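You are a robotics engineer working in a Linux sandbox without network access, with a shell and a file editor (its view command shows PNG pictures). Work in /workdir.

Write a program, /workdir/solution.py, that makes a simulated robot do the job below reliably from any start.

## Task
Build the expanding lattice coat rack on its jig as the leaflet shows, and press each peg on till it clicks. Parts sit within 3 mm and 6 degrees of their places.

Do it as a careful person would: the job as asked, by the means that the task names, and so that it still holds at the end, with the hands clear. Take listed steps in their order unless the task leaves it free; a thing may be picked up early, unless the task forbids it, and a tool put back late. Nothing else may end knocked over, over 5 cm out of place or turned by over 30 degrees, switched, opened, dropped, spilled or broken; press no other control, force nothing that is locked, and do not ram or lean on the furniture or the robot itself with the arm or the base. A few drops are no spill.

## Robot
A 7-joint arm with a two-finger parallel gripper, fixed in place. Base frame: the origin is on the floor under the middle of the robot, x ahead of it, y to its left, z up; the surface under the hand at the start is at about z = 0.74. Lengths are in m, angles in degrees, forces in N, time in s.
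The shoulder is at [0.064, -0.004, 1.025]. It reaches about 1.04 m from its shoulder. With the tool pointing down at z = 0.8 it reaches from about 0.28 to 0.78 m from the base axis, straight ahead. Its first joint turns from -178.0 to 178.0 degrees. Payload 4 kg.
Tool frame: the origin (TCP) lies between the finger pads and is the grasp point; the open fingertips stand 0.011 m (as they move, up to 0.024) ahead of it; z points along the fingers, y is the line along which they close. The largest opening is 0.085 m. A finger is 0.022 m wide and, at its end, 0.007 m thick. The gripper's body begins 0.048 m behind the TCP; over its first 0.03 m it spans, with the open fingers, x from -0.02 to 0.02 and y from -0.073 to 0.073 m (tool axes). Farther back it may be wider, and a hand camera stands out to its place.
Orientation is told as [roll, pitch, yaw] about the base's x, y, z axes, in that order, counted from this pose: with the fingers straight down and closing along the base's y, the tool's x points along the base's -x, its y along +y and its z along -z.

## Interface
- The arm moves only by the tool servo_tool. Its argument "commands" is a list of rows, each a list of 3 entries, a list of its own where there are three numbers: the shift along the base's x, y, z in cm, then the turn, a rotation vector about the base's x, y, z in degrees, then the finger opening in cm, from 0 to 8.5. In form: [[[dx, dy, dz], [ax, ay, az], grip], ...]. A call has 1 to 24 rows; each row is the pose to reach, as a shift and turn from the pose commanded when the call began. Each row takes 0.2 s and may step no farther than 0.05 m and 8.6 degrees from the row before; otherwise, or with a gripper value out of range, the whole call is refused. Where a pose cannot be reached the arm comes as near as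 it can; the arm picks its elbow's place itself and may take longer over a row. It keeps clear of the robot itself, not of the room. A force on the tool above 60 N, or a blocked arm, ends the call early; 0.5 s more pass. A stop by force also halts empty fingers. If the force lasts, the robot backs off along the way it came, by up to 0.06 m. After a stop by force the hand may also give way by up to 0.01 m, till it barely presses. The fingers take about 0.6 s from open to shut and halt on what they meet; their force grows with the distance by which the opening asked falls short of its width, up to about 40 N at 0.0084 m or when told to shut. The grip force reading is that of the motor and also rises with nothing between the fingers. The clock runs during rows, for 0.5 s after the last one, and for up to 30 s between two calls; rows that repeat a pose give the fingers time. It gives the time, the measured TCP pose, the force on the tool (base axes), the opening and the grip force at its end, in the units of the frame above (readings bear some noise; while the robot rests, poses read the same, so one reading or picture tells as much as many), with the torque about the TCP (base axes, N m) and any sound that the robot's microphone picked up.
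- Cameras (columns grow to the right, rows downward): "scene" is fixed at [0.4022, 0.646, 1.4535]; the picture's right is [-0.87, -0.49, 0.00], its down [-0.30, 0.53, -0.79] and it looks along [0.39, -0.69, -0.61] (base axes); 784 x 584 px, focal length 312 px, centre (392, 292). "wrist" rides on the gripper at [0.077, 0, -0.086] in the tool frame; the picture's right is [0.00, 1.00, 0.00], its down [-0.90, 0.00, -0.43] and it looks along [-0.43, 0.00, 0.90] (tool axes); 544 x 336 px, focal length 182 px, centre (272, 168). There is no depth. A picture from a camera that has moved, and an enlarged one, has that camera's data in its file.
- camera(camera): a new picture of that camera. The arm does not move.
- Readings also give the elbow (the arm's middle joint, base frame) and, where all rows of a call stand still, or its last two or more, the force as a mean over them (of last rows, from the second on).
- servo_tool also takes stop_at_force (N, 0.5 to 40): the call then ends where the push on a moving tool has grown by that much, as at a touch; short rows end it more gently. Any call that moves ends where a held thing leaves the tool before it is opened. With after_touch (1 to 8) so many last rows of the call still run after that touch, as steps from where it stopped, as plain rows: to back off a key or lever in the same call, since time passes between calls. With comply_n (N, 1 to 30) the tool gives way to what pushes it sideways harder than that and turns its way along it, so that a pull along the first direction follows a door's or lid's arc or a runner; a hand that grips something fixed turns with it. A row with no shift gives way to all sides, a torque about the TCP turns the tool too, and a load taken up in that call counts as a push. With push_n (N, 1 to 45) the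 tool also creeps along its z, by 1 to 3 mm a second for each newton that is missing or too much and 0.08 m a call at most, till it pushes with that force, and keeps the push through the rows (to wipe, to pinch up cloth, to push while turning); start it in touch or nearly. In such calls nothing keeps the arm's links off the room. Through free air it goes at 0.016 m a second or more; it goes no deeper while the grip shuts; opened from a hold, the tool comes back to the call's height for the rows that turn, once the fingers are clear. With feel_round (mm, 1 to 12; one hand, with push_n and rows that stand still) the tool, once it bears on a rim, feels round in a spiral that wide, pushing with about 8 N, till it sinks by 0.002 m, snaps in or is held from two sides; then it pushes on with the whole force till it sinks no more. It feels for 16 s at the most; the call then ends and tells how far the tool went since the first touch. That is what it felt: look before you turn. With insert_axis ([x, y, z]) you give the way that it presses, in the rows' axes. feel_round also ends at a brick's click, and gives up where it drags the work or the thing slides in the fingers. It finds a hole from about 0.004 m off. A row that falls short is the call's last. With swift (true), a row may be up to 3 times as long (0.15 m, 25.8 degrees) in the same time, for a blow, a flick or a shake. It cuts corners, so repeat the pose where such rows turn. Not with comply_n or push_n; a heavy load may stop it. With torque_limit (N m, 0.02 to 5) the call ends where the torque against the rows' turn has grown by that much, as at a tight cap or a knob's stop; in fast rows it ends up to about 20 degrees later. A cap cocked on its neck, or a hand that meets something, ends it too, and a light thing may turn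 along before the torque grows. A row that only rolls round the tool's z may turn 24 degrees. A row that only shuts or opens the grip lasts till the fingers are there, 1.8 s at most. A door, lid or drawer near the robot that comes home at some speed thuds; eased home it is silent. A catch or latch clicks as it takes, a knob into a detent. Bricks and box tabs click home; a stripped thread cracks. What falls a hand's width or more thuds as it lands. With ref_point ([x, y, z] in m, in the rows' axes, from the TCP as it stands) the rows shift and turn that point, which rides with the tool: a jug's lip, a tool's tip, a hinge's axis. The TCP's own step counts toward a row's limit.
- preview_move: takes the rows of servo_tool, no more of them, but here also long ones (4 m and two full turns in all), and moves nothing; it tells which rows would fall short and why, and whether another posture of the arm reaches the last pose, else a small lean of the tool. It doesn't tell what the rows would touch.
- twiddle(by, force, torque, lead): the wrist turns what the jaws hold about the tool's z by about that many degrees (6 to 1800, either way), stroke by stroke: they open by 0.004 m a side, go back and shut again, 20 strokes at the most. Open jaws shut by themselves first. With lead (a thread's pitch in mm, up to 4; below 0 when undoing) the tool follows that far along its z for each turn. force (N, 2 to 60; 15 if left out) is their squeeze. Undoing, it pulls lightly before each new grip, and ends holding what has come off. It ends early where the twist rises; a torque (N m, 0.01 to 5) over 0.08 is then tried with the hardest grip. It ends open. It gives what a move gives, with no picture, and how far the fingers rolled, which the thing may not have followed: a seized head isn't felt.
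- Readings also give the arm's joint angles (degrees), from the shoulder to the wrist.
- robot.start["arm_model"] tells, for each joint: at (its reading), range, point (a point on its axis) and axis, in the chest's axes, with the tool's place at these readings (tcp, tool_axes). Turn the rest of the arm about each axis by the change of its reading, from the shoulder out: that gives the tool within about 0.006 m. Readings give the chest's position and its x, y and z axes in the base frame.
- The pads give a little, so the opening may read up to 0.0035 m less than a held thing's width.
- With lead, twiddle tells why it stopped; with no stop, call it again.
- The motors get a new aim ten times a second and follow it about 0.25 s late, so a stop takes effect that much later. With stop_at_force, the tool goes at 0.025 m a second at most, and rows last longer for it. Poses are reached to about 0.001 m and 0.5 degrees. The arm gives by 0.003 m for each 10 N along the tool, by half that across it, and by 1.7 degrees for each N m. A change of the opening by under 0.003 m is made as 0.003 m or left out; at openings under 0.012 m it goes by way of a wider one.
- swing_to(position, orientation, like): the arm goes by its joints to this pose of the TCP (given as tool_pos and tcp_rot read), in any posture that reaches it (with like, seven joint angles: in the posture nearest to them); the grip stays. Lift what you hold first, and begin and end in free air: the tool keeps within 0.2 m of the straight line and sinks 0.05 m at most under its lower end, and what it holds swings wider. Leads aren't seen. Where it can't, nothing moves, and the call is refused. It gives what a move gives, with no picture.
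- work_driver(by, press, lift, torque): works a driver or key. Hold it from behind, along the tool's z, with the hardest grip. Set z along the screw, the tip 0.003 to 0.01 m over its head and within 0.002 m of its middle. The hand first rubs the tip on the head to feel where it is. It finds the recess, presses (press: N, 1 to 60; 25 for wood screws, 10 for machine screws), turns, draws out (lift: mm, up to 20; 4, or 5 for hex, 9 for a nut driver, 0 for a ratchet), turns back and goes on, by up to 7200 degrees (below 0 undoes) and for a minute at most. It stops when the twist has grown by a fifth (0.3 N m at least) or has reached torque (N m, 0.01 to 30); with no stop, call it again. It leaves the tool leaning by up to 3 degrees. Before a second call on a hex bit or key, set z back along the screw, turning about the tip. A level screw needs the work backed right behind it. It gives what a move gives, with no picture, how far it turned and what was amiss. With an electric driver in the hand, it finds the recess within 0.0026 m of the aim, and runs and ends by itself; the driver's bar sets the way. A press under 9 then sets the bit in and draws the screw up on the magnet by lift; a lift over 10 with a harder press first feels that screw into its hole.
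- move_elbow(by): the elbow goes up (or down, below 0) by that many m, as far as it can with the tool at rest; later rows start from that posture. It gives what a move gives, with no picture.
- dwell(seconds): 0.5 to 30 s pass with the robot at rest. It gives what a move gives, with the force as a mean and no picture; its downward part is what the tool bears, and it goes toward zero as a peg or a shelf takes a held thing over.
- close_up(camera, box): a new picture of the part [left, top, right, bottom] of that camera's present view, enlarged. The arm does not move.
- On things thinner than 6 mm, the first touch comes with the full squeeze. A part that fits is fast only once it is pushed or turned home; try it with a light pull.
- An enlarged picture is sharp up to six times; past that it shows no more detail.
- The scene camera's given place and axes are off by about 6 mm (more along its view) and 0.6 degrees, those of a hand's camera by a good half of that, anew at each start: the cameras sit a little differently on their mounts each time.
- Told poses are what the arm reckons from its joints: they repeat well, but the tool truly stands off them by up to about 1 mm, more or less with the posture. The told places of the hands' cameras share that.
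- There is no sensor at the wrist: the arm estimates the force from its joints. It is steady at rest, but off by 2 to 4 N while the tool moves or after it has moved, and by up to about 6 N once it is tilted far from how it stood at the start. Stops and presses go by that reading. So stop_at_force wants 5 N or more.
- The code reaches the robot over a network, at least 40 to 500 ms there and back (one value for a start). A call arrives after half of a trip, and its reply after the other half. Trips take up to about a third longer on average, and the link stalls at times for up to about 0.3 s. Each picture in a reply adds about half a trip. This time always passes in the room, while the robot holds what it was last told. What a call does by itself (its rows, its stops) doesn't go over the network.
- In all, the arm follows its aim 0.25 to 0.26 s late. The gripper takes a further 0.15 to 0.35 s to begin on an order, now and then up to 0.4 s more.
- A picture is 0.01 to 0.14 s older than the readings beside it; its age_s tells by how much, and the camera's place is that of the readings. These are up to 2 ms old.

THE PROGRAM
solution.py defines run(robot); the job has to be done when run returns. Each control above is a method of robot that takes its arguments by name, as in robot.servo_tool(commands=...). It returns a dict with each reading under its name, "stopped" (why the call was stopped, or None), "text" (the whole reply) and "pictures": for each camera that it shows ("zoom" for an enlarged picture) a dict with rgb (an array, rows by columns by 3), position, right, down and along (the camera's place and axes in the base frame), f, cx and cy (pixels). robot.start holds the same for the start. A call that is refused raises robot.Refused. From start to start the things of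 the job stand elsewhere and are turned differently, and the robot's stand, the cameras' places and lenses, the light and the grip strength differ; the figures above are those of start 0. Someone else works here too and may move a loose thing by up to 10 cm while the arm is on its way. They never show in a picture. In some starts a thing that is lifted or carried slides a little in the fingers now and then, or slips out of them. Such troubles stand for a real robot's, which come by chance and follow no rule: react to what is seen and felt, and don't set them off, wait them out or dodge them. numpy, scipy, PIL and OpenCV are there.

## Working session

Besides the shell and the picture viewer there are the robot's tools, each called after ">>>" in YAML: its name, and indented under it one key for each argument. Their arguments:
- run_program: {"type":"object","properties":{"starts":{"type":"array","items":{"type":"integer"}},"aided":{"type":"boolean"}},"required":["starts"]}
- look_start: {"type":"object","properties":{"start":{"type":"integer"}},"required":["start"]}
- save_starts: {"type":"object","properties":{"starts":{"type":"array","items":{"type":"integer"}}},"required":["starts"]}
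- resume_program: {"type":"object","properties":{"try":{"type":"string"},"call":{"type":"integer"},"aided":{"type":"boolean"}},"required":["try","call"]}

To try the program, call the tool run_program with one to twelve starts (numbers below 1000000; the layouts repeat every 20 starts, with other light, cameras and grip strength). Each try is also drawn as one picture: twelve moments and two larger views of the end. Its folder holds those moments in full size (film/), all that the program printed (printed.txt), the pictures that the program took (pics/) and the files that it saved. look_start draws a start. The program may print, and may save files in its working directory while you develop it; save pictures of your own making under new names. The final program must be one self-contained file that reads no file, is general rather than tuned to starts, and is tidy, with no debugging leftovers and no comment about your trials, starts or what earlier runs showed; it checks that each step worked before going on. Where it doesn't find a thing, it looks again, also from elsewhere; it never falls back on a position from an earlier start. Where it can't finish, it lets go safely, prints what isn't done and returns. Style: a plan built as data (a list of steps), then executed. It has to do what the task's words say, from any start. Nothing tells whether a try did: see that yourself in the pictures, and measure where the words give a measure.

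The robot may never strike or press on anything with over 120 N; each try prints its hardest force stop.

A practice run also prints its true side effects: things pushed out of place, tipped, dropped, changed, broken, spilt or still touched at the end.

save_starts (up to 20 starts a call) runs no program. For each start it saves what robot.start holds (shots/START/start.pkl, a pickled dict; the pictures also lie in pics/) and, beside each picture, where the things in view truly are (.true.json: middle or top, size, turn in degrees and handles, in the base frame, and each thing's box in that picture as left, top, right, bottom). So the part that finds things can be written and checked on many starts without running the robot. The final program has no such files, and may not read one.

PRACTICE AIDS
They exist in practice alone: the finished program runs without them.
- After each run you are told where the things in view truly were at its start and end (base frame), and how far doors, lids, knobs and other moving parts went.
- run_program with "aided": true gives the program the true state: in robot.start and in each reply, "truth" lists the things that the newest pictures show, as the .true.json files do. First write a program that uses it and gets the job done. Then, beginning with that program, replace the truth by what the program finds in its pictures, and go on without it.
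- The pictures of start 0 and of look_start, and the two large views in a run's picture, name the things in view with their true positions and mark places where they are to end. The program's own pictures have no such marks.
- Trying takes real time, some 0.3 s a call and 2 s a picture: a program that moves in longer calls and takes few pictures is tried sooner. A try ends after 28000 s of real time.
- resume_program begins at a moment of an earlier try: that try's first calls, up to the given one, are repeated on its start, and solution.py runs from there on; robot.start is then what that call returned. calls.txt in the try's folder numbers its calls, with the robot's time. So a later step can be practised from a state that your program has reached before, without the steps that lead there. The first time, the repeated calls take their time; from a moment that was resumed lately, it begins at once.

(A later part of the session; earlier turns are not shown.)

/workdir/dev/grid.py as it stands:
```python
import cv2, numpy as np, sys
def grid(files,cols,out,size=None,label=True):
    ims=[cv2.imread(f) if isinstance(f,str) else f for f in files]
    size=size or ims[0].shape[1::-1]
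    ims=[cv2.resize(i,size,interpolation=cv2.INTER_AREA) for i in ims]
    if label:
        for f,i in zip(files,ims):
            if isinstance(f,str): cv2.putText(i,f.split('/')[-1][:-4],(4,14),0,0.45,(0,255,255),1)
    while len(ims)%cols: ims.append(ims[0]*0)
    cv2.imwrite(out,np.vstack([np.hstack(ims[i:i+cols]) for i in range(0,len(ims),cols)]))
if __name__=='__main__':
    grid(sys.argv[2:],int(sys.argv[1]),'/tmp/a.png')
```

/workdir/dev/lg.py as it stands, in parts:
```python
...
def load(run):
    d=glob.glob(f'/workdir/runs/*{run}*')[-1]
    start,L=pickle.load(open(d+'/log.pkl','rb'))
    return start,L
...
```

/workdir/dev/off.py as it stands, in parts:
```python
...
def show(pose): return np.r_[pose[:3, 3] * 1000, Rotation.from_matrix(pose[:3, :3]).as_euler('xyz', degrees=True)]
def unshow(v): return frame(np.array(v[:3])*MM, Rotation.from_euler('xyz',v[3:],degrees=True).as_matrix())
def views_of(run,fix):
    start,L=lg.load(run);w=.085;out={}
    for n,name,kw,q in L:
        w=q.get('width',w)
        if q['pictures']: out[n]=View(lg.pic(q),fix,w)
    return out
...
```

```bash
cd /workdir; cat src/30_vision.py
```

```text
# ---------------------------------------------------------------- pictures and edge fitting

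def sample(image, pixels, method=cv2.INTER_LINEAR):
    """The image's values at a two-dimensional array of pixel positions."""
    grid = (pixels - 0.5).astype(np.float32)
    return cv2.remap(image, grid[..., 0], grid[..., 1], method, borderMode=cv2.BORDER_REPLICATE)


class View:
    """A picture of the wrist camera; fix is how the camera truly sits against its told place."""

    def __init__(self, picture, fix, opening):
        self.rgb = cv2.GaussianBlur(np.asarray(picture["rgb"], np.float32), (0, 0), 0.7)
        axes = np.stack([picture[name] for name in ("right", "down", "along")], 1)
        self.told = frame(picture["position"], Rotation.from_matrix(axes).as_matrix())
        self.hand = self.told @ inverse(MOUNT)
        self.f, self.middle = picture["f"], np.array([picture["cx"], picture["cy"]])
        self.extent = np.array(self.rgb.shape[1::-1])
        self.opening = opening
        self.field = None
        self.place(fix)

    def place(self, fix):
        self.pose = self.told @ fix
        self.eye, self.axes = self.pose[:3, 3], self.pose[:3, :3]

    def depth(self, points):
        return np.maximum((points - self.eye) @ self.axes[:, 2], 1e-3)

    def project(self, points):
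        across = (points - self.eye) @ self.axes[:, :2]
        return self.middle + self.f * across / self.depth(points)[..., None]

    def at_level(self, pixels, z):
        """Where the pixels' rays meet the level z."""
        rays = (pixels - self.middle) / self.f @ self.axes[:, :2].T + self.axes[:, 2]
        return self.eye + rays * ((z - self.eye[2]) / np.minimum(rays[..., 2:], -0.05))

    def frames(self, points, margin=3):
        pixels = self.project(points)
        return ((pixels > margin) & (pixels < self.extent - margin)).all(-1)

    def sees(self, points):
        """Which points lie in the picture and not behind the hand."""
        local, eye = carry(inverse(self.hand), points), carry(inverse(self.hand), self.eye)
        rays = eye - local
        rays[np.abs(rays) < 1e-9] = 1e-9
        free = self.frames(points)
        for low, high in hand_boxes(self.opening):
            a, b = (low - local) / rays, (high - local) / rays
            free &= np.maximum(np.minimum(a, b).max(-1), 0) >= np.maximum(a, b).min(-1)
        return free

    def edge_pixels(self, points, tangents):
        """The edge points' pixels, and the edges' normals in the picture."""
        pixels = self.project(points)
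        along = unit(self.project(points + 1e-4 * tangents) - pixels)
        return pixels, along[..., ::-1] * [1, -1]

    def seek_edges(self, pixels, normals, reach):
        """The distance along each normal to the nearest clear edge, and that edge's contrast."""
        steps = np.arange(-reach - 1.5, reach + 1.51, 0.5)
        line = pixels[:, None] + steps[:, None] * normals[:, None]
        aside = (normals[:, ::-1] * [1, -1])[:, None]
        profile = sum(sample(self.rgb, line + k * aside, cv2.INTER_CUBIC) for k in (-1, 0, 1)) / 3
        change = profile[:, 3:] - profile[:, :-3]
        slope = span(change)
        contrast = span(change / ((profile[:, 3:] + profile[:, :-3]) / 2 + 25))[:, 1:-1]
        before, here, after = slope[:, :-2], slope[:, 1:-1], slope[:, 2:]
        places = steps[1:-4] + 0.75
        merit = (np.sqrt(contrast) * np.exp(-0.5 * (places / reach) ** 2)
                 * ((here >= before) & (here > after)))
        best = np.arange(len(pixels)), merit.argmax(1)
        bend = np.minimum(before[best] - 2 * here[best] + after[best], -1e-6)
        offsets = places[best[1]] + 0.25 * np.clip((before[best] - after[best]) / bend, -1, 1)
        return offsets, contrast[best] * (merit[best] > 0)

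    def edge_agreement(self, points, tangents, blur):
        """From -1 to 1: how far the picture has edges at these points that run as the tangents do."""
        if self.field is None or self.field[0] != blur:
            tones = np.log(self.rgb + 25)
            gx, gy = (cv2.Sobel(tones, -1, k, 1 - k) / 8 for k in (1, 0))
            xx, xy, yy = (cv2.GaussianBlur((a * b).sum(2), (0, 0), blur)
                          for a, b in ((gx, gx), (gx, gy), (gy, gy)))
            self.field = blur, np.dstack([xx - yy, 2 * xy]) / (xx + yy + 0.04 ** 2)[..., None]
        pixels, normals = self.edge_pixels(points, tangents)
        cell = np.clip(pixels.astype(int), 0, self.extent - 1)
        field = self.field[1][cell[..., 1], cell[..., 0]]
        nx, ny = normals[..., 0], normals[..., 1]
        return field[..., 0] * (nx * nx - ny * ny) + field[..., 1] * 2 * nx * ny


Fit = namedtuple("Fit", "pose support")
Part = namedtuple("Part", "shape pose")
CLEAR_EDGE = 0.06


def visible_outline(view, shape, pose, others=(), floor=-np.inf):
    """The edge points of a shape, and their directions, that a view shows (base frame)."""
    points, tangents = shape.outline(carry(inverse(pose), view.eye))
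    points, tangents = carry(pose, points), tangents @ pose[:3, :3].T
    seen = view.sees(points) & (points[:, 2] > floor)
    for other in others:
        back = inverse(other.pose)
        seen &= unhidden(other.shape, carry(back, points), carry(back, view.eye), 70 * MM)
    return points[seen], tangents[seen]


def fit(views, shape, guess, slack, reach=2 * MM, others=(), floor=-np.inf):
    """Draws a shape onto the edges in the views.

    slack tells how far it may stray from the guess along and about its own axes (mm, degrees).
    The support is the share of its visible outline that lies on edges in the end.
    """
    stiffness = 1 / (np.array(slack) * np.repeat([MM, DEG], 3)) ** 2
    pose, support = guess, 0.0
    for distance in np.geomspace(reach, 0.4 * MM, 6):
        rows, offsets, clear, grains = [], [], [], []
        for view in views:
            points, tangents = visible_outline(view, shape, pose, others, floor)
            if len(points) < 6:
                continue
            pixels, normals = view.edge_pixels(points, tangents)
            scale = view.f / view.depth(points).mean()
            offset, contrast = view.seek_edges(pixels, normals, max(2.0, np.ceil(distance * scale)))
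            own = carry(inverse(pose), points)
            moves = [view.project(carry(nudged(pose, step), own)) - pixels for step in 1e-5 * np.eye(6)]
            grain = max(0.8, 0.15 * MM * scale)
            rows.append(np.stack([(move * normals).sum(1) for move in moves], 1) / 1e-5 / grain)
            offsets.append(offset / grain)
            clear.append(contrast > CLEAR_EDGE)
            grains.append(np.full(len(points), max(0.5, 0.4 * distance * scale / grain)))
        if not rows:
            return Fit(guess, 0.0)
        rows, offsets, clear, grains = map(np.concatenate, (rows, offsets, clear, grains))
        strayed = np.r_[pose[:3, 3] - guess[:3, 3], turn_between(guess, pose)].reshape(2, 3)
        strayed = (strayed @ pose[:3, :3]).ravel()
        step = np.zeros(6)
        for _ in range(6):
            weighted = rows.T * clear / (1 + ((offsets - rows @ step) / grains) ** 2)
            step = np.linalg.solve(weighted @ rows + np.diag(stiffness),
                                   weighted @ offsets - stiffness * strayed)
        pose = nudged(pose, step)
        support = np.mean(clear & (np.abs(offsets - rows @ step) < 1.5))
    return Fit(pose, support)


def rate(views, shape, poses, blur=1.5, floor=-np.inf):
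    """A rough measure of how well each of some similar poses of a shape suits the views."""
    total, count = np.zeros(len(poses)), np.full(len(poses), 10.0)
    usual = inverse(poses[len(poses) // 2])
    for view in views:
        points, tangents = shape.outline(carry(usual, view.eye), 2.5 * MM if shape in (PIN, PEG) else 6 * MM)
        turned = poses[:, :3, :3].transpose(0, 2, 1)
        points, tangents = points @ turned + poses[:, None, :3, 3], tangents @ turned
        seen = view.sees(points) & (points[..., 2] > floor)
        total += (view.edge_agreement(points, tangents, blur) * seen).sum(1)
        count += seen.sum(1)
    return total / count


def around(pose, *ranges):
    """A grid of poses about one; each range (limit, step) is in mm or degrees of its own axes."""
    axes = [np.arange(-limit, limit + step / 2, step) for limit, step in (r or (0, 1) for r in ranges)]
    axes += [np.zeros(1)] * (6 - len(axes))
    steps = np.stack(np.meshgrid(*axes, indexing="ij"), -1).reshape(-1, 6)
    poses = np.tile(np.eye(4), (len(steps), 1, 1))
    poses[:, :3, :3] = Rotation.from_rotvec(steps[:, 3:] * DEG).as_matrix()
    poses[:, :3, 3] = steps[:, :3] * MM
    return pose @ poses


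class Plan:
    """A view redrawn from straight above, as if all lay at the level z."""

    def __init__(self, view, z, cell=1 * MM, limit=0.45):
        corners = view.at_level(view.extent * np.array([[0, 0], [0, 1], [1, 0], [1, 1]]), z)[:, :2]
        self.low = np.maximum(corners.min(0), view.eye[:2] - limit)
        high = np.minimum(corners.max(0), view.eye[:2] + limit)
        self.cell, self.z = cell, z
        self.points = self.spot(np.moveaxis(np.indices(((high - self.low) / cell).astype(int)), 0, -1))
        self.rgb = sample(view.rgb, view.project(self.points))
        coarse = view.sees(self.points[::4, ::4]).astype(np.uint8)
        coarse = cv2.erode(coarse, np.ones((3, 3)))
        self.valid = np.kron(coarse, np.ones((4, 4), bool))[:self.rgb.shape[0], :self.rgb.shape[1]] > 0
        tones = np.log(self.rgb + 6)
        self.light = tones[..., 1]
        self.red, self.yellow = tones[..., 0] - tones[..., 1], tones[..., 1] - tones[..., 2]

    def spot(self, index):
        """The place of a (row, column)."""
        flat = self.low + np.asarray(index) * self.cell
        return np.concatenate([flat, np.full_like(flat[..., :1], self.z)], -1)

    def disc(self, outer, inner=-1.0):
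        """A filter that averages over a disc or a ring."""
        half = int(outer / self.cell)
        radius = np.hypot(*np.mgrid[-half:half + 1, -half:half + 1]) * self.cell
        mask = ((radius <= outer) & (radius > inner)).astype(np.float32)
        return mask / mask.sum()

    def peaks(self, score, least, apart, most=40):
        """The places of the score's highest local peaks."""
        size = 2 * int(apart / self.cell) + 1
        tops = np.argwhere((score >= cv2.dilate(score, np.ones((size, size)))) & (score > least) & self.valid)
        return self.spot(tops[np.argsort(-score[tuple(tops.T)])[:most]])
```

```bash
cd /workdir; cat src/40_finding.py src/50_arm.py; cat dev/exp1.py dev/tail.py dev/build.py
```

```text
# ---------------------------------------------------------------- finding the jig

def find_jig(view, z):
    """The jig's rough pose: seven dark spots in the lattice's pattern. None if they aren't seen."""
    plan = Plan(view, z)
    darker = (cv2.filter2D(plan.light, -1, plan.disc(16 * MM, 11 * MM))
              - cv2.filter2D(plan.light, -1, plan.disc(7 * MM)))
    spots = plan.peaks(darker, 0.25, 15 * MM, most=120)
    if len(spots) < len(SOCKETS):
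        return None
    tree, pattern = cKDTree(spots), np.array(list(SOCKETS.values()))
    best, least = None, 3 * MM
    for a, b in combinations(spots, 2):
        scale = span(b - a) / (4 * STEP)
        if abs(scale - 1) < 0.06:
            yaw = (heading(b - a) % np.pi) - np.pi / 2
            pose = frame((a + b) / 2, spin(yaw * EZ))
            miss = tree.query(carry(pose, pattern * scale))[0].max()
            if miss < least:
                best, least = frame(view.eye + (pose[:3, 3] - view.eye) / scale, pose[:3, :3]), miss
    return best


def calibrate(views, jig, fix):
    """Finds the jig's pose and the camera's true seat together, from the sockets in many views."""
    rim, tangents = SOCKET.outline(None)
    for reach in (5, 3, 2):
        sightings = []
        for view in views:
            view.place(fix)
            for centre in SOCKETS.values():
                points = carry(jig, centre + rim)
                if not view.sees(points).all():
                    continue
                found = fit([view], SOCKET, jig @ frame(centre), (5, 5, 0.01, 0.01, 0.01, 0.01), reach * MM)
                if found.support > 0.8:
                    pixels, normals = view.edge_pixels(carry(found.pose, rim), tangents @ jig[:3, :3].T)
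                    offsets, _ = view.seek_edges(pixels, normals, 2)
                    sightings.append((view, centre + rim, pixels + normals * offsets[:, None], normals))
        if len(sightings) < 2 * len(views):
            return None

        def misses(x, sightings=sightings, jig=jig, fix=fix):
            seat, pose = nudged(fix, x[:6]), nudged(jig, x[6:])
            errors = [seat[:3, 3] / (8 * MM), turn_between(np.eye(4), seat) / DEG]
            for view, points, pixels, normals in sightings:
                view.place(seat)
                errors.append(((view.project(carry(pose, points)) - pixels) * normals).sum(1))
            return np.concatenate(errors)

        solved = least_squares(misses, np.zeros(12), loss="soft_l1", f_scale=0.3, x_scale=1e-3)
        fix, jig = nudged(fix, solved.x[:6]), nudged(jig, solved.x[6:])
    return jig, fix, np.median(np.abs(solved.fun))


# ---------------------------------------------------------------- the arm

class Trouble(Exception):
    """A step didn't go as it should."""


class Arm:
    """Moves the hand to poses in the base frame, and takes pictures with its camera."""

    def __init__(self, robot):
        self.robot = robot
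        self.opening = WIDE_OPEN
        self.fix = np.eye(4)
        self.note(robot.start)

    def note(self, reply):
        self.reply = reply
        axes = Rotation.from_euler("xyz", reply["tcp_rot"], degrees=True).as_matrix()
        self.pose = frame(reply["tool_pos"], axes @ np.diag([-1.0, 1.0, -1.0]))
        self.width = reply["width"]
        return reply

    def swing(self, pose, like):
        angles = Rotation.from_matrix(pose[:3, :3] @ np.diag([-1.0, 1.0, -1.0])).as_euler("xyz", degrees=True)
        self.note(self.robot.swing_to(position=pose[:3, 3].tolist(), orientation=angles.tolist(), like=like))

    def send(self, steps, **options):
        """Runs rows, each a shift and a turn from the present pose."""
        rows = [[(step[:3] * 100).tolist(), (step[3:] / DEG).tolist(), float(self.opening * 100)]
                for step in steps]
        return self.note(self.robot.servo_tool(commands=rows, **options))

    def way_to(self, pose):
        return np.r_[pose[:3, 3] - self.pose[:3, 3], turn_between(self.pose, pose)]

    def go(self, pose, pace=40 * MM, rest=1):
        """Goes straight to a pose through free air, at most pace a row."""
        while True:
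            way = self.way_to(pose)
            count = int(np.ceil(max(span(way[:3]) / pace, span(way[3:]) / (7.5 * DEG), 1e-6)))
            last = count <= 24 - rest
            steps = [way * k / count for k in range(1, (count if last else 20) + 1)]
            stopped = self.send(steps + steps[-1:] * (rest if last else 0))["stopped"]
            if stopped:
                raise Trouble(f"the arm was stopped: {stopped}")
            if last:
                return

    def settle(self, pose, point=np.zeros(3), within=0.15 * MM, turn=0.15 * DEG):
        """Goes to a pose and corrects it till a point that rides with the hand is in place."""
        for _ in range(4):
            self.go(pose, pace=20 * MM, rest=2)
            if (span(carry(pose, point) - carry(self.pose, point)) < within
                    and span(self.way_to(pose)[3:]) < turn):
                return

    def feel(self, shift, force=6.0, pace=3 * MM):
        """Moves by a shift till something is touched, and tells whether it was."""
        count = int(np.clip(np.ceil(span(shift) / pace), 1, 24))
        steps = [np.r_[shift * k / count, 0, 0, 0] for k in range(1, count + 1)]
        return bool(self.send(steps, stop_at_force=force)["stopped"])

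    def grip(self, opening):
        self.opening = opening
        self.send([np.zeros(6)] * 2)

    def look(self, points=None):
        """A picture of the wrist camera, enlarged to show just these points if any are given."""
        if points is None:
            return View(self.robot.camera(camera="wrist")["pictures"]["wrist"], self.fix, self.width)
        whole = self.robot.start["pictures"]["wrist"]
        extent = np.array(whole["rgb"].shape[1::-1])
        local = carry(inverse(self.pose @ MOUNT @ self.fix), points)
        pixels = whole["f"] * local[:, :2] / np.maximum(local[:, 2:], 0.02) + [whole["cx"], whole["cy"]]
        pixels = np.clip(pixels, 0, extent)
        half = extent * np.clip((np.ptp(pixels, axis=0) / extent).max(), 1 / 6, 1) / 2
        if half[0] > 0.46 * extent[0]:
            return self.look()
        middle = np.clip((pixels.min(0) + pixels.max(0)) / 2, half, extent - half)
        reply = self.robot.close_up(camera="wrist", box=np.r_[middle - half, middle + half].tolist())
        return View(reply["pictures"]["zoom"], self.fix, self.width)


def bounds(shape, pose, margin=3 * MM):
    """The corners of a box round a shape."""
    if isinstance(shape, Slat):
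        half = np.array([shape.length, shape.WIDTH, shape.THICKNESS]) / 2
    elif isinstance(shape, Turned):
        half = np.array([shape.radii.max(), shape.radii.max(), shape.length / 2])
    else:
        half = np.array([shape.RADIUS, shape.RADIUS, 0])
    return carry(pose, shape.centre + np.array(list(product((-1, 1), repeat=3))) * (half + margin))

def setup(robot):
    arm = Arm(robot)
    arm.swing(hand_pose((0.52, 0, 1.0)), [0, 25, 0, 90, 0, 65, 0])
    arm.go(hand_pose((0.52, 0, 1.0), pitch=25 * DEG), rest=2)
    jig = find_jig(arm.look(), 0.755); dbg('jig', show(jig))
    views = []
    for x, y, z, yaw, pitch, roll in [(0,0,.14,0,0,0),(0,0,.1,-45,0,0),(0,0,.1,-90,0,0),(0,0,.11,0,0,-20),(0,0,.11,0,20,0),(0,0,.11,0,0,20),(0,0,.1,90,0,0),(0,0,.1,45,0,0),(-.04,0,.1,0,-12,0)]:
        arm.go(hand_pose(jig[:3, 3] + (x, y, z), yaw * DEG, pitch * DEG, roll * DEG), rest=3)
        views.append(arm.look())
    t=_time.time()
    jig, arm.fix, err = calibrate(views, jig, arm.fix); dbg('jig', show(jig), 'fix', show(arm.fix), err, _time.time()-t)
    return arm, jig

def run(robot):
    arm, jig = setup(robot)
    for x, y in [(0.52, 0.28), (0.4, 0.0), (0.52, -0.28), (0.62,-0.33)]:
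        arm.go(hand_pose((x, y, 0.96), pitch=25 * DEG), rest=2)
        arm.look(); robot.close_up(camera='wrist', box=[112, 0, 432, 198])
    P = [(0.734,.237),(.711,.193),(.688,.237),(.665,.193),(.642,.237),(.619,.193),(.596,.237)]
    arm.opening = 22 * MM
    for (x, y), name in zip(P, SOCKETS):
        pin = frame((x, y, 0.747))
        arm.go(hand_pose((x - .015, y, 0.85)), rest=2)
        v = arm.look(bounds(PIN, pin, 8 * MM))
        poses = around(pin, (4, 1), (4, 1)); sc = rate([v], PIN, poses, floor=.7515)
        f = fit([v], PIN, poses[sc.argmax()], (3, 3, .3, .01, .01, .01), floor=.7515); dbg('pin', show(f.pose), f.support, sc.max())
        pin = f.pose
        g = hand_pose(pin[:3, 3] + (22 * MM + tip_ahead(8 * MM)) * EZ)
        arm.go(shifted(g, 25 * MM * EZ)); arm.settle(g, within=.3 * MM, turn=.3*DEG)
        arm.grip(0); dbg('grip', arm.width * 1000, arm.reply['gripper_force'], show(arm.pose))
        held = inverse(arm.pose) @ pin
        arm.go(shifted(g, 12 * MM * EZ), pace=4 * MM); arm.go(shifted(g, 55 * MM * EZ))
        sock = jig @ frame(SOCKETS[name])
        tgt = lambda h: frame(sock[:3, 3] + h * EZ) @ inverse(held)
        arm.go(tgt(48 * MM), pace=30 * MM); arm.go(tgt(12 * MM), pace=15 * MM, rest=2)
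        v = arm.look(np.vstack([bounds(PIN, arm.pose @ held), bounds(SOCKET, sock)]))
        f = fit([v], PIN, v.hand @ held, (2, 2, .2, .5, .5, .01)); f2 = fit([v], PIN, v.hand @ held, (3, 3, 3, 5, 5, .01))
        s = fit([v], SOCKET, sock, (2, 2, .01, .01, .01, .01), others=[Part(PIN, f.pose)])
        dbg('inhand', show(inverse(v.hand @ held) @ f.pose), f.support, 'free', show(inverse(v.hand @ held) @ f2.pose), f2.support, 'sock', show(inverse(sock) @ s.pose)[:2], s.support)
        held = inverse(v.hand) @ f.pose; sock = s.pose
        n=_SPY.n
        arm.settle(tgt(1.2 * MM), held[:3, 3]); dbg('over', show(inverse(sock) @ arm.pose @ held), _SPY.n-n)
        t = arm.feel(-9 * MM * EZ, 6, 1.5*MM); dbg('down', t, show(inverse(sock) @ arm.pose @ held), arm.reply['force'])
        if (inverse(sock) @ arm.pose @ held)[2, 3] > -3.5 * MM:
            r = arm.send([np.zeros(6)] * 3, push_n=8, feel_round=2); dbg('feel', show(inverse(sock) @ arm.pose @ held), r['text'].split('\n')[-1])
        arm.grip(22 * MM)
        arm.go(shifted(arm.pose, 50 * MM * EZ), pace=15 * MM, rest=2)
        seat = shifted(sock, -5 * MM * EZ)
        v = arm.look(bounds(PIN, seat, 5 * MM)); f = fit([v], PIN, seat, (1, 1, 1, 3, 3, .01), floor=sock[2, 3] - .5 * MM)
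        dbg('seated', show(inverse(seat) @ f.pose), f.support)
    arm.go(hand_pose((0.6, 0, 0.9))); arm.look()

# ---- dev logging (not part of the final program)
import pickle as _pickle, time as _time
_LOG = []
class _Spy:
    def __init__(self, robot):
        self._r = robot; self.start = robot.start; self.Refused = robot.Refused; self.n = 0; self.truth = robot.start.get('truth'); self.t = 0
    def __getattr__(self, name):
        def call(**kw):
            r = getattr(self._r, name)(**kw); self.n += 1
            if r.get('truth'): self.truth = r['truth']
            self.t = r.get('time_s', self.t)
            q = {k: v for k, v in r.items() if k != 'pictures'}
            q['pictures'] = {c: {k: (v if k != 'rgb' else cv2.imencode('.png', np.asarray(v))[1]) for k, v in p.items()} for c, p in r['pictures'].items()}
            _LOG.append((self.n, name, kw, q))
            extra = [l for l in r['text'].split('\n') if any(w in l for w in ('sound', 'heard', 'left the', 'short', 'blocked', 'above 60'))]
            if extra: print(f'   [{self.n}] !!', ' | '.join(extra)[:200])
            return r
        return call
_SPY = None
def dbg(*a):
    np.set_printoptions(precision=2, suppress=True, linewidth=200)
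    print(f'[{_SPY.n} {_SPY.t:.0f}s]', *[round(float(x), 2) if isinstance(x, (float, np.floating)) else x for x in a])
def show(pose):
    return np.r_[pose[:3, 3] * 1000, Rotation.from_matrix(pose[:3, :3]).as_euler('xyz', degrees=True)]
_run = run
def run(robot):
    global _SPY
    _SPY = _Spy(robot)
    try:
        _run(_SPY)
    finally:
        _pickle.dump((robot.start, _LOG), open('log.pkl', 'wb'))
"""build.py final | dev [extra.py ...]"""
import glob, sys, re
src=''.join(open(f).read() for f in sorted(glob.glob('/workdir/src/*.py')))
if sys.argv[1]=='final':
    src=re.sub(r'^ *dbg\(.*\n','',src,flags=re.M).rstrip()+'\n'
else:
    src+=''.join(open(f).read() for f in sys.argv[2:])+open('/workdir/dev/tail.py').read()
compile(src,'solution.py','exec')
open('/workdir/solution.py','w').write(src)
```

```bash
cd /workdir; cat dev/off.py dev/lg.py; cat dev/exp2.py
```

```text
import sys, glob; sys.path.insert(0,'/workdir/dev')
import lg
from grid import grid
import numpy as np
np.set_printoptions(precision=2,suppress=True,linewidth=200)
exec(''.join(open(f).read() for f in sorted(glob.glob('/workdir/src/*.py'))))
def dbg(*a): print(*[round(float(x),2) if isinstance(x,(float,np.floating)) else x for x in a])
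def show(pose): return np.r_[pose[:3, 3] * 1000, Rotation.from_matrix(pose[:3, :3]).as_euler('xyz', degrees=True)]
def unshow(v): return frame(np.array(v[:3])*MM, Rotation.from_euler('xyz',v[3:],degrees=True).as_matrix())
def views_of(run,fix):
    start,L=lg.load(run);w=.085;out={}
    for n,name,kw,q in L:
        w=q.get('width',w)
        if q['pictures']: out[n]=View(lg.pic(q),fix,w)
    return out
def draw(view,parts,gamma=.8,**kw):
    im=(255*(np.clip(view.rgb[:,:,::-1],0,255)/255.)**gamma).astype('u1').copy()
    for sh,pose in parts:
        P,t=visible_outline(view,sh,pose,**kw)
        for q in view.project(P): cv2.circle(im,tuple(((q-.5)*16).astype(int)),12,(0,255,0),-1,cv2.LINE_AA,4)
    return im
import pickle, numpy as np, cv2, sys, glob
sys.path.insert(0,'/workdir/dev')
from grid import grid
def load(run):
    d=glob.glob(f'/workdir/runs/*{run}*')[-1]
    start,L=pickle.load(open(d+'/log.pkl','rb'))
    return start,L
def pic(q):
    p=dict(list(q['pictures'].values())[0]);p['rgb']=cv2.imdecode(p['rgb'],1);return p
def sheet(run,ns,cols=3,size=(544,336),gamma=.8):
    start,L=load(run);ims=[]
    for n,name,kw,q in L:
        if n in ns and q['pictures']:
            im=(255*(pic(q)['rgb'][:,:,::-1]/255.)**gamma).astype('u1').copy();cv2.putText(im,str(n),(4,20),0,.7,(0,255,255),2);ims.append(im)
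    grid(ims,cols,'/tmp/a.png',size=size)
def calls(run,a,b):
    start,L=load(run)
    for n,name,kw,q in L:
        if a<=n<=b:
            if 'tool_pos' in q: print(n,name,len(kw.get('commands',[])),{k:v for k,v in kw.items() if k!='commands'},np.round(np.array(kw['commands'][-1][0])*10,1) if 'commands' in kw else '',q['tool_pos'],q['tcp_rot'],q['force'],q['width'],q['gripper_force'],(q['stopped'] or '')[:60],q.get('sound',''))
            else: print(n,name)
if __name__=='__main__':
    if sys.argv[1]=='calls': calls(sys.argv[2],int(sys.argv[3]),int(sys.argv[4]))
    elif sys.argv[1]=='range': sheet(sys.argv[2],range(int(sys.argv[3]),int(sys.argv[4])+1),*([4,(408,252)] if len(sys.argv)>5 else []))
    else: sheet(sys.argv[2],[int(a) for a in sys.argv[3:]])
def run(robot):
    arm = Arm(robot)
    arm.swing(hand_pose((0.52, 0, 1.0)), [0, 25, 0, 90, 0, 65, 0])
    aim = [hand_pose((0.52, 0, 1.0))]
    def go(pose, pace=40*MM, rest=0, **kw):
        way = np.r_[pose[:3, 3] - aim[0][:3, 3], turn_between(aim[0], pose)]
        n = int(np.ceil(max(span(way[:3]) / pace, span(way[3:]) / (7.5 * DEG), 1e-6)))
        arm.send([way * k / n for k in range(1, n + 1)] + [way] * rest, **kw); aim[0] = pose
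    def err(pose):
        p = 45*MM*EZ
        return np.r_[(carry(arm.pose, p) - carry(pose, p)) * 1000, turn_between(pose, arm.pose) / DEG]
    for x, y, yaw in [(.718, .043, 0), (.58, -.09, 0), (.65, .11, 45), (.65,-.16,-45), (.718,-.09,0)]:
        T = hand_pose((x, y, .82), yaw * DEG)
        go(shifted(T, 50*MM*EZ)); dbg('above', err(shifted(T, 50*MM*EZ)))
        go(shifted(T, 12*MM*EZ), 15*MM); dbg('hover', err(shifted(T, 12*MM*EZ)))
        arm.note(robot.dwell(seconds=1)); dbg(' dwell', err(shifted(T, 12*MM*EZ)))
        go(T, 4*MM, 2); e = err(T); dbg('at   ', e)
        T2 = shifted(T, -e[:3]*MM)
        go(T2, rest=2); dbg(' trim', err(T))
        arm.note(robot.dwell(seconds=2)); e = err(T); dbg(' dwell', e)
        go(shifted(T2, 8*MM*EZ), 8*MM); go(T2, 4*MM, 2); dbg(' again', err(T))
        for k in (1, 2, 3):
            go(shifted(T2, -3*k*MM*EZ), 1.5*MM, stop_at_force=20); dbg('  down', err(shifted(T, -3*k*MM*EZ)))
```

View /workdir/start0/pics/000_scene.png

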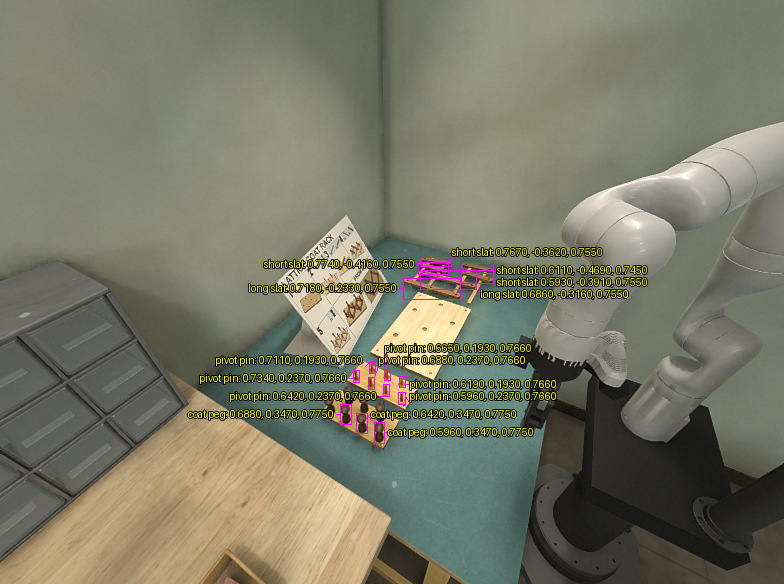

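```bash
cd /workdir; cat runs/007_start0/printed.txt | cut -c1-260; python dev/lg.py pics 007 46 68 90 112 77 99
```

```text
[3 9s] jig [649.63 -26.76 758.22   0.     0.     0.21]
[21 35s] jig [650.53 -25.26 755.76   0.04  -0.01   0.01] fix [-0.32 -0.94  0.84 -0.03 -0.18  0.13] 0.14 0.84
[35 51s] pin [734.39 236.77 747.04   0.     0.     0.  ] 0.91 0.59
[41 59s] grip 8.0 39.8 [734.5 237.  791.7 179.8   0.3   0.1]
[46 66s] inhand [-1.35  0.09 -0.18  0.93  0.56  0.  ] 0.7 free [-3.18  0.13 -3.96  0.93 -1.51 -0.01] 0.71 sock [ 0.32 -0.21] 1.0
[50 71s] over [ 0.28  0.17  1.54 -0.21 -0.13 -0.01] 4
[51 72s] down True [ 0.38  0.37 -0.76 -0.21 -0.13 -0.01] [1.0, 2.4, 1.3]
[52 90s] feel [ 1.07  0.46 -2.36 -0.21 -0.72  1.39] chest axes: [[1.0, 0.0, 0.0002], [0.0, 1.0, 0.0], [-0.0002, 0.0, 1.0]]
[55 93s] seated [ 0.6   0.09  2.05 -1.49  4.11 -0.04] 0.41
[57 95s] pin [711.31 192.71 747.11   0.     0.     0.  ] 0.9 0.64
[63 103s] grip 8.0 39.8 [711.3 193.2 792.2 179.8   0.4   0.1]
[68 110s] inhand [-1.4   0.34 -0.17  0.94  0.54  0.  ] 0.66 free [-2.81  0.38 -3.13  0.98 -1.1  -0.01] 0.75 sock [ 0.37 -0.21] 0.95
[72 115s] over [-0.37 -0.31  1.33 -0.6   0.15 -0.01] 4
[73 117s] down True [-0.27 -0.41 -0.97 -0.6   0.15 -0.01] [-0.3, 1.5, -0.2]
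[74 120s] feel [-3.19 -0.14 -6.18  0.    0.05  0.09] stopped in row 3: it sank and bears again, or is held from two sides; the commanded pose is now the measured one
[77 123s] seated [ 0.31 -0.16  0.72 -0.01  0.5  -0.  ] 0.92
[79 126s] pin [688.21 236.78 746.99   0.     0.     0.  ] 0.92 0.61
[85 134s] grip 8.0 40.0 [688.2 236.5 792.5 179.8   0.1   0.1]
[90 140s] inhand [-1.32 -0.37 -0.11 -1.06  0.64 -0.01] 0.79 free [-2.08 -0.38 -1.64 -1.04  0.1  -0.01] 0.75 sock [-0.05  0.27] 1.0
[94 145s] over [-0.1  -0.1   1.43 -0.   -0.05 -0.01] 4
[95 147s] down True [-0.5   0.1  -1.47 -0.   -0.05 -0.01] [2.5, 0.1, -1.7]
[96 164s] feel [-0.56 -0.22 -6.47  0.1   0.15 -0.11] chest axes: [[1.0, 0.0, 0.0002], [0.0, 1.0, 0.0], [-0.0002, 0.0, 1.0]]
[99 168s] seated [ 0.55 -0.6  -0.02  0.01  0.48 -0.  ] 0.92
[101 169s] pin [665.11 192.7  747.14   0.     0.     0.  ] 0.93 0.64
[107 177s] grip 8.0 39.3 [665.4 193.4 792.3 179.9   0.4   0.4]
[112 184s] inhand [-1.13  0.54 -0.1   0.79  0.68  0.01] 0.65 free [-2.87  0.58 -3.79  0.32 -1.75 -0.01] 0.61 sock [-0.04 -0.09] 1.0
[116 189s] over [-0.54 -0.04  0.88 -0.04  0.49  0.09] 4
[117 191s] down True [-1.15  0.06 -2.02 -0.04  0.49  0.09] [0.1, 0.7, -1.1]
[118 208s] feel [-0.67 -0.52 -6.63  0.36 -0.11  0.29] chest axes: [[1.0, 0.0, 0.0001], [0.0, 1.0, 0.0], [-0.0001, 0.0, 1.0]]
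[121 212s] seated [ 0.3  -0.29  0.53 -0.04  0.55 -0.  ] 0.91
[123 214s] pin [642.26 236.67 747.04   0.     0.     0.  ] 0.92 0.62
[129 222s] grip 8.0 39.9 [642.7 236.2 792.2 179.8   0.1  -0.2]
   [132] !! stopped in row 6: the held thing left the tool; the commanded pose is now the measured one
Traceback (most recent call last):
  File "solution.py", line 670, in run
    _run(_SPY)
    ~~~~^^^^^^
  File "solution.py", line 623, in run
    arm.go(tgt(48 * MM), pace=30 * MM); arm.go(tgt(12 * MM), pace=15 * MM, rest=2)
    ~~~~~~^^^^^^^^^^^^^^^^^^^^^^^^^^^^
  File "solution.py", line 540, in go
    raise Trouble(f"the arm was stopped: {stopped}")
<run_path>.Trouble: the arm was stopped: stopped in row 6: the held thing left the tool; the commanded pose is now the measured one
```

View /tmp/a.png

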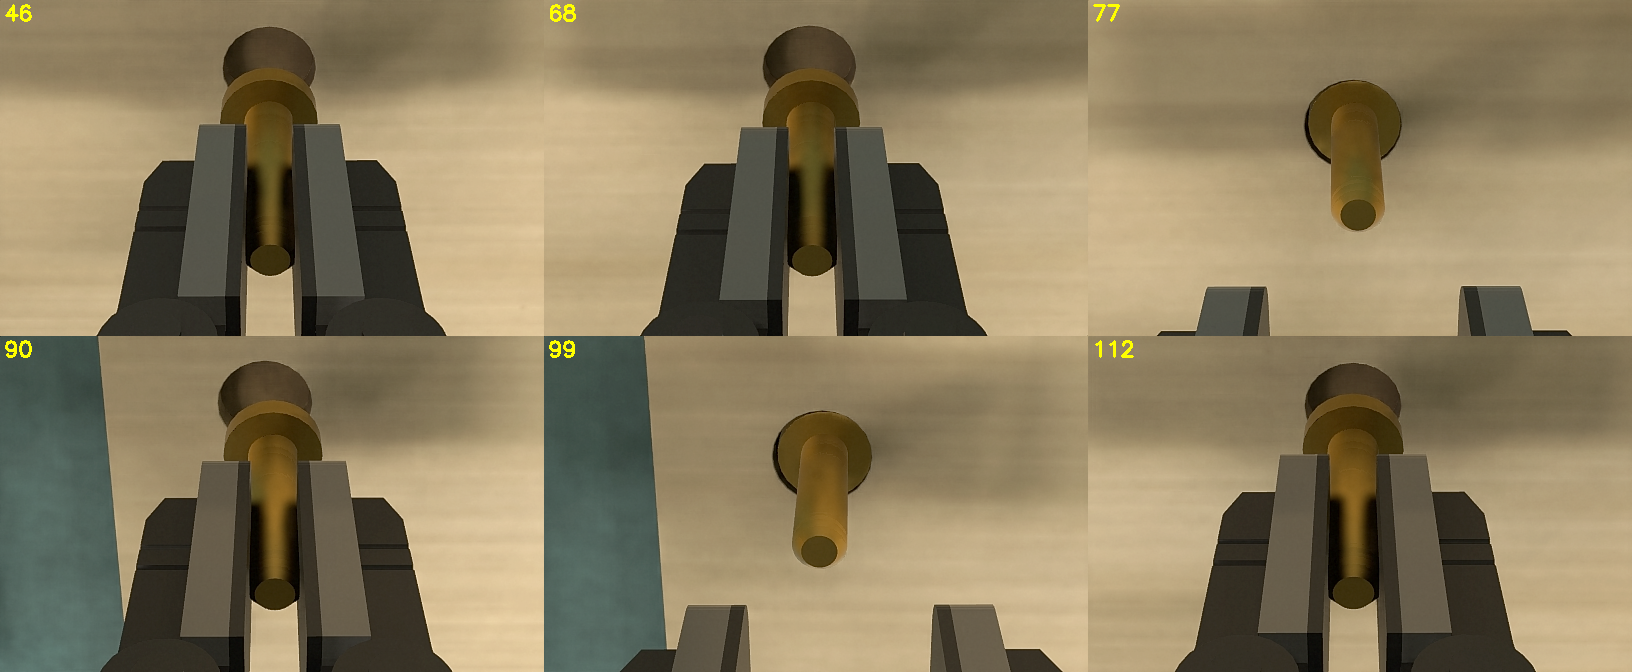

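```bash
cd /workdir; python - <<'E'
exec(open('dev/off.py').read())
import json
t=json.load(open(glob.glob('shots/0/pics/*scene.true.json')[0]))
print(type(t)); 
for x in (t if isinstance(t,list) else t['things'] if 'things' in t else t.values()): print(x)
fix=unshow([-0.32,-0.94,0.84,-0.03,-0.18,0.13])
V=views_of('007',fix)
for n in (35,46,68,77,90,99,112):
    v=V[n];print(n,v.f,v.middle,show(v.hand),v.eye*1000)
ims=[cv2.resize((255*(np.clip(V[n].rgb[:,:,::-1],0,255)/255.)**.7).astype('u1')[10:310,190:350],None,fx=3,fy=3,interpolation=cv2.INTER_CUBIC) for n in (35,46,77)]
cv2.imwrite('/tmp/a.png',np.hstack(ims))
E
```

```text
<class 'dict'>
{'name': 'pivot pin', 'centre': [0.596, 0.237, 0.766], 'size': [0.016, 0.016, 0.039], 'yaw': -90.0, 'tilt': 0, 'foot_top_z': [0.747, 0.786], 'box': [398, 392, 405, 404]}
{'name': 'pivot pin', 'centre': [0.642, 0.237, 0.766], 'size': [0.016, 0.016, 0.039], 'yaw': -90.0, 'tilt': 0, 'foot_top_z': [0.747, 0.786], 'box': [383, 384, 389, 396]}
{'name': 'pivot pin', 'centre': [0.688, 0.237, 0.766], 'size': [0.016, 0.016, 0.039], 'yaw': -90.0, 'tilt': 0, 'foot_top_z': [0.747, 0.786], 'box': [368, 377, 374, 389]}
{'name': 'pivot pin', 'centre': [0.734, 0.237, 0.766], 'size': [0.016, 0.016, 0.039], 'yaw': -90.0, 'tilt': 0, 'foot_top_z': [0.747, 0.786], 'box': [353, 370, 359, 382]}
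{'name': 'pivot pin', 'centre': [0.619, 0.193, 0.766], 'size': [0.016, 0.016, 0.039], 'yaw': -90.0, 'tilt': 0, 'foot_top_z': [0.747, 0.786], 'box': [399, 376, 405, 387]}
{'name': 'pivot pin', 'centre': [0.665, 0.193, 0.766], 'size': [0.016, 0.016, 0.039], 'yaw': -90.0, 'tilt': 0, 'foot_top_z': [0.747, 0.786], 'box': [384, 369, 390, 380]}
{'name': 'pivot pin', 'centre': [0.711, 0.193, 0.766], 'size': [0.016, 0.016, 0.039], 'yaw': -90.0, 'tilt': 0, 'foot_top_z': [0.747, 0.786], 'box': [369, 362, 375, 373]}
{'name': 'short slat', 'centre': [0.774, -0.416, 0.755], 'size': [0.128, 0.022, 0.01], 'yaw': 12.0, 'tilt': 0, 'foot_top_z': [0.75, 0.76], 'box': [421, 257, 451, 266]}
{'name': 'long slat', 'centre': [0.686, -0.316, 0.755], 'size': [0.224, 0.022, 0.01], 'yaw': 3.0, 'tilt': 0, 'foot_top_z': [0.75, 0.76], 'box': [420, 270, 476, 289]}
{'name': 'short slat', 'centre': [0.611, -0.469, 0.745], 'size': [0.128, 0.022, 0.01], 'yaw': 6.0, 'tilt': 0, 'foot_top_z': [0.74, 0.75], 'box': [462, 263, 493, 273]}
{'name': 'short slat', 'centre': [0.767, -0.362, 0.755], 'size': [0.128, 0.022, 0.01], 'yaw': 0.0, 'tilt': 0, 'foot_top_z': [0.75, 0.76], 'box': [418, 262, 448, 274]}
{'name': 'long slat', 'centre': [0.718, -0.233, 0.755], 'size': [0.224, 0.022, 0.01], 'yaw': 2.0, 'tilt': 0, 'foot_top_z': [0.75, 0.76], 'box': [403, 278, 460, 299]}
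{'name': 'short slat', 'centre': [0.593, -0.391, 0.755], 'size': [0.128, 0.022, 0.01], 'yaw': -1.0, 'tilt': 0, 'foot_top_z': [0.75, 0.76], 'box': [461, 270, 493, 283]}
{'name': 'coat peg', 'centre': [0.596, 0.347, 0.775], 'size': [0.023, 0.023, 0.057], 'yaw': 0.0, 'tilt': 0, 'foot_top_z': [0.747, 0.804], 'box': [374, 422, 384, 443]}
{'name': 'coat peg', 'centre': [0.642, 0.347, 0.775], 'size': [0.023, 0.023, 0.057], 'yaw': 0.0, 'tilt': 0, 'foot_top_z': [0.747, 0.804], 'box': [356, 413, 367, 433]}
{'name': 'coat peg', 'centre': [0.688, 0.347, 0.775], 'size': [0.023, 0.023, 0.057], 'yaw': 0.0, 'tilt': 0, 'foot_top_z': [0.747, 0.804], 'box': [340, 404, 351, 424]}
35 1093.2 [269.3 260.4] [ 719.12  236.38  849.87 -179.8     0.06    0.02] [796.29 236.42 935.64]
46 890.2 [263.9  23. ] [719.15  42.68 812.6  179.85   0.3    0.14] [796.68  43.42 898.03]
68 892.5 [262.   25.5] [719.01 -93.26 812.67 179.68   0.72   0.13] [797.17 -92.29 897.53]
77 1093.2 [268.7 160.8] [717.7  -93.14 844.33 178.92  -0.06   0.22] [794.69 -90.9  930.23]
90 908.6 [268.3  21.4] [651.01 109.35 813.6  179.97  -0.     0.07] [728.09 109.82 899.44]
99 1093.6 [289.4 143.4] [ 650.24  106.6   839.46 -179.21   -0.03    0.52] [727.28 106.44 925.34]
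112 923.2 [259.3  13.3] [652.26 -24.99 811.83 179.77   0.1    0.48] [729.48 -23.68 897.54]
```

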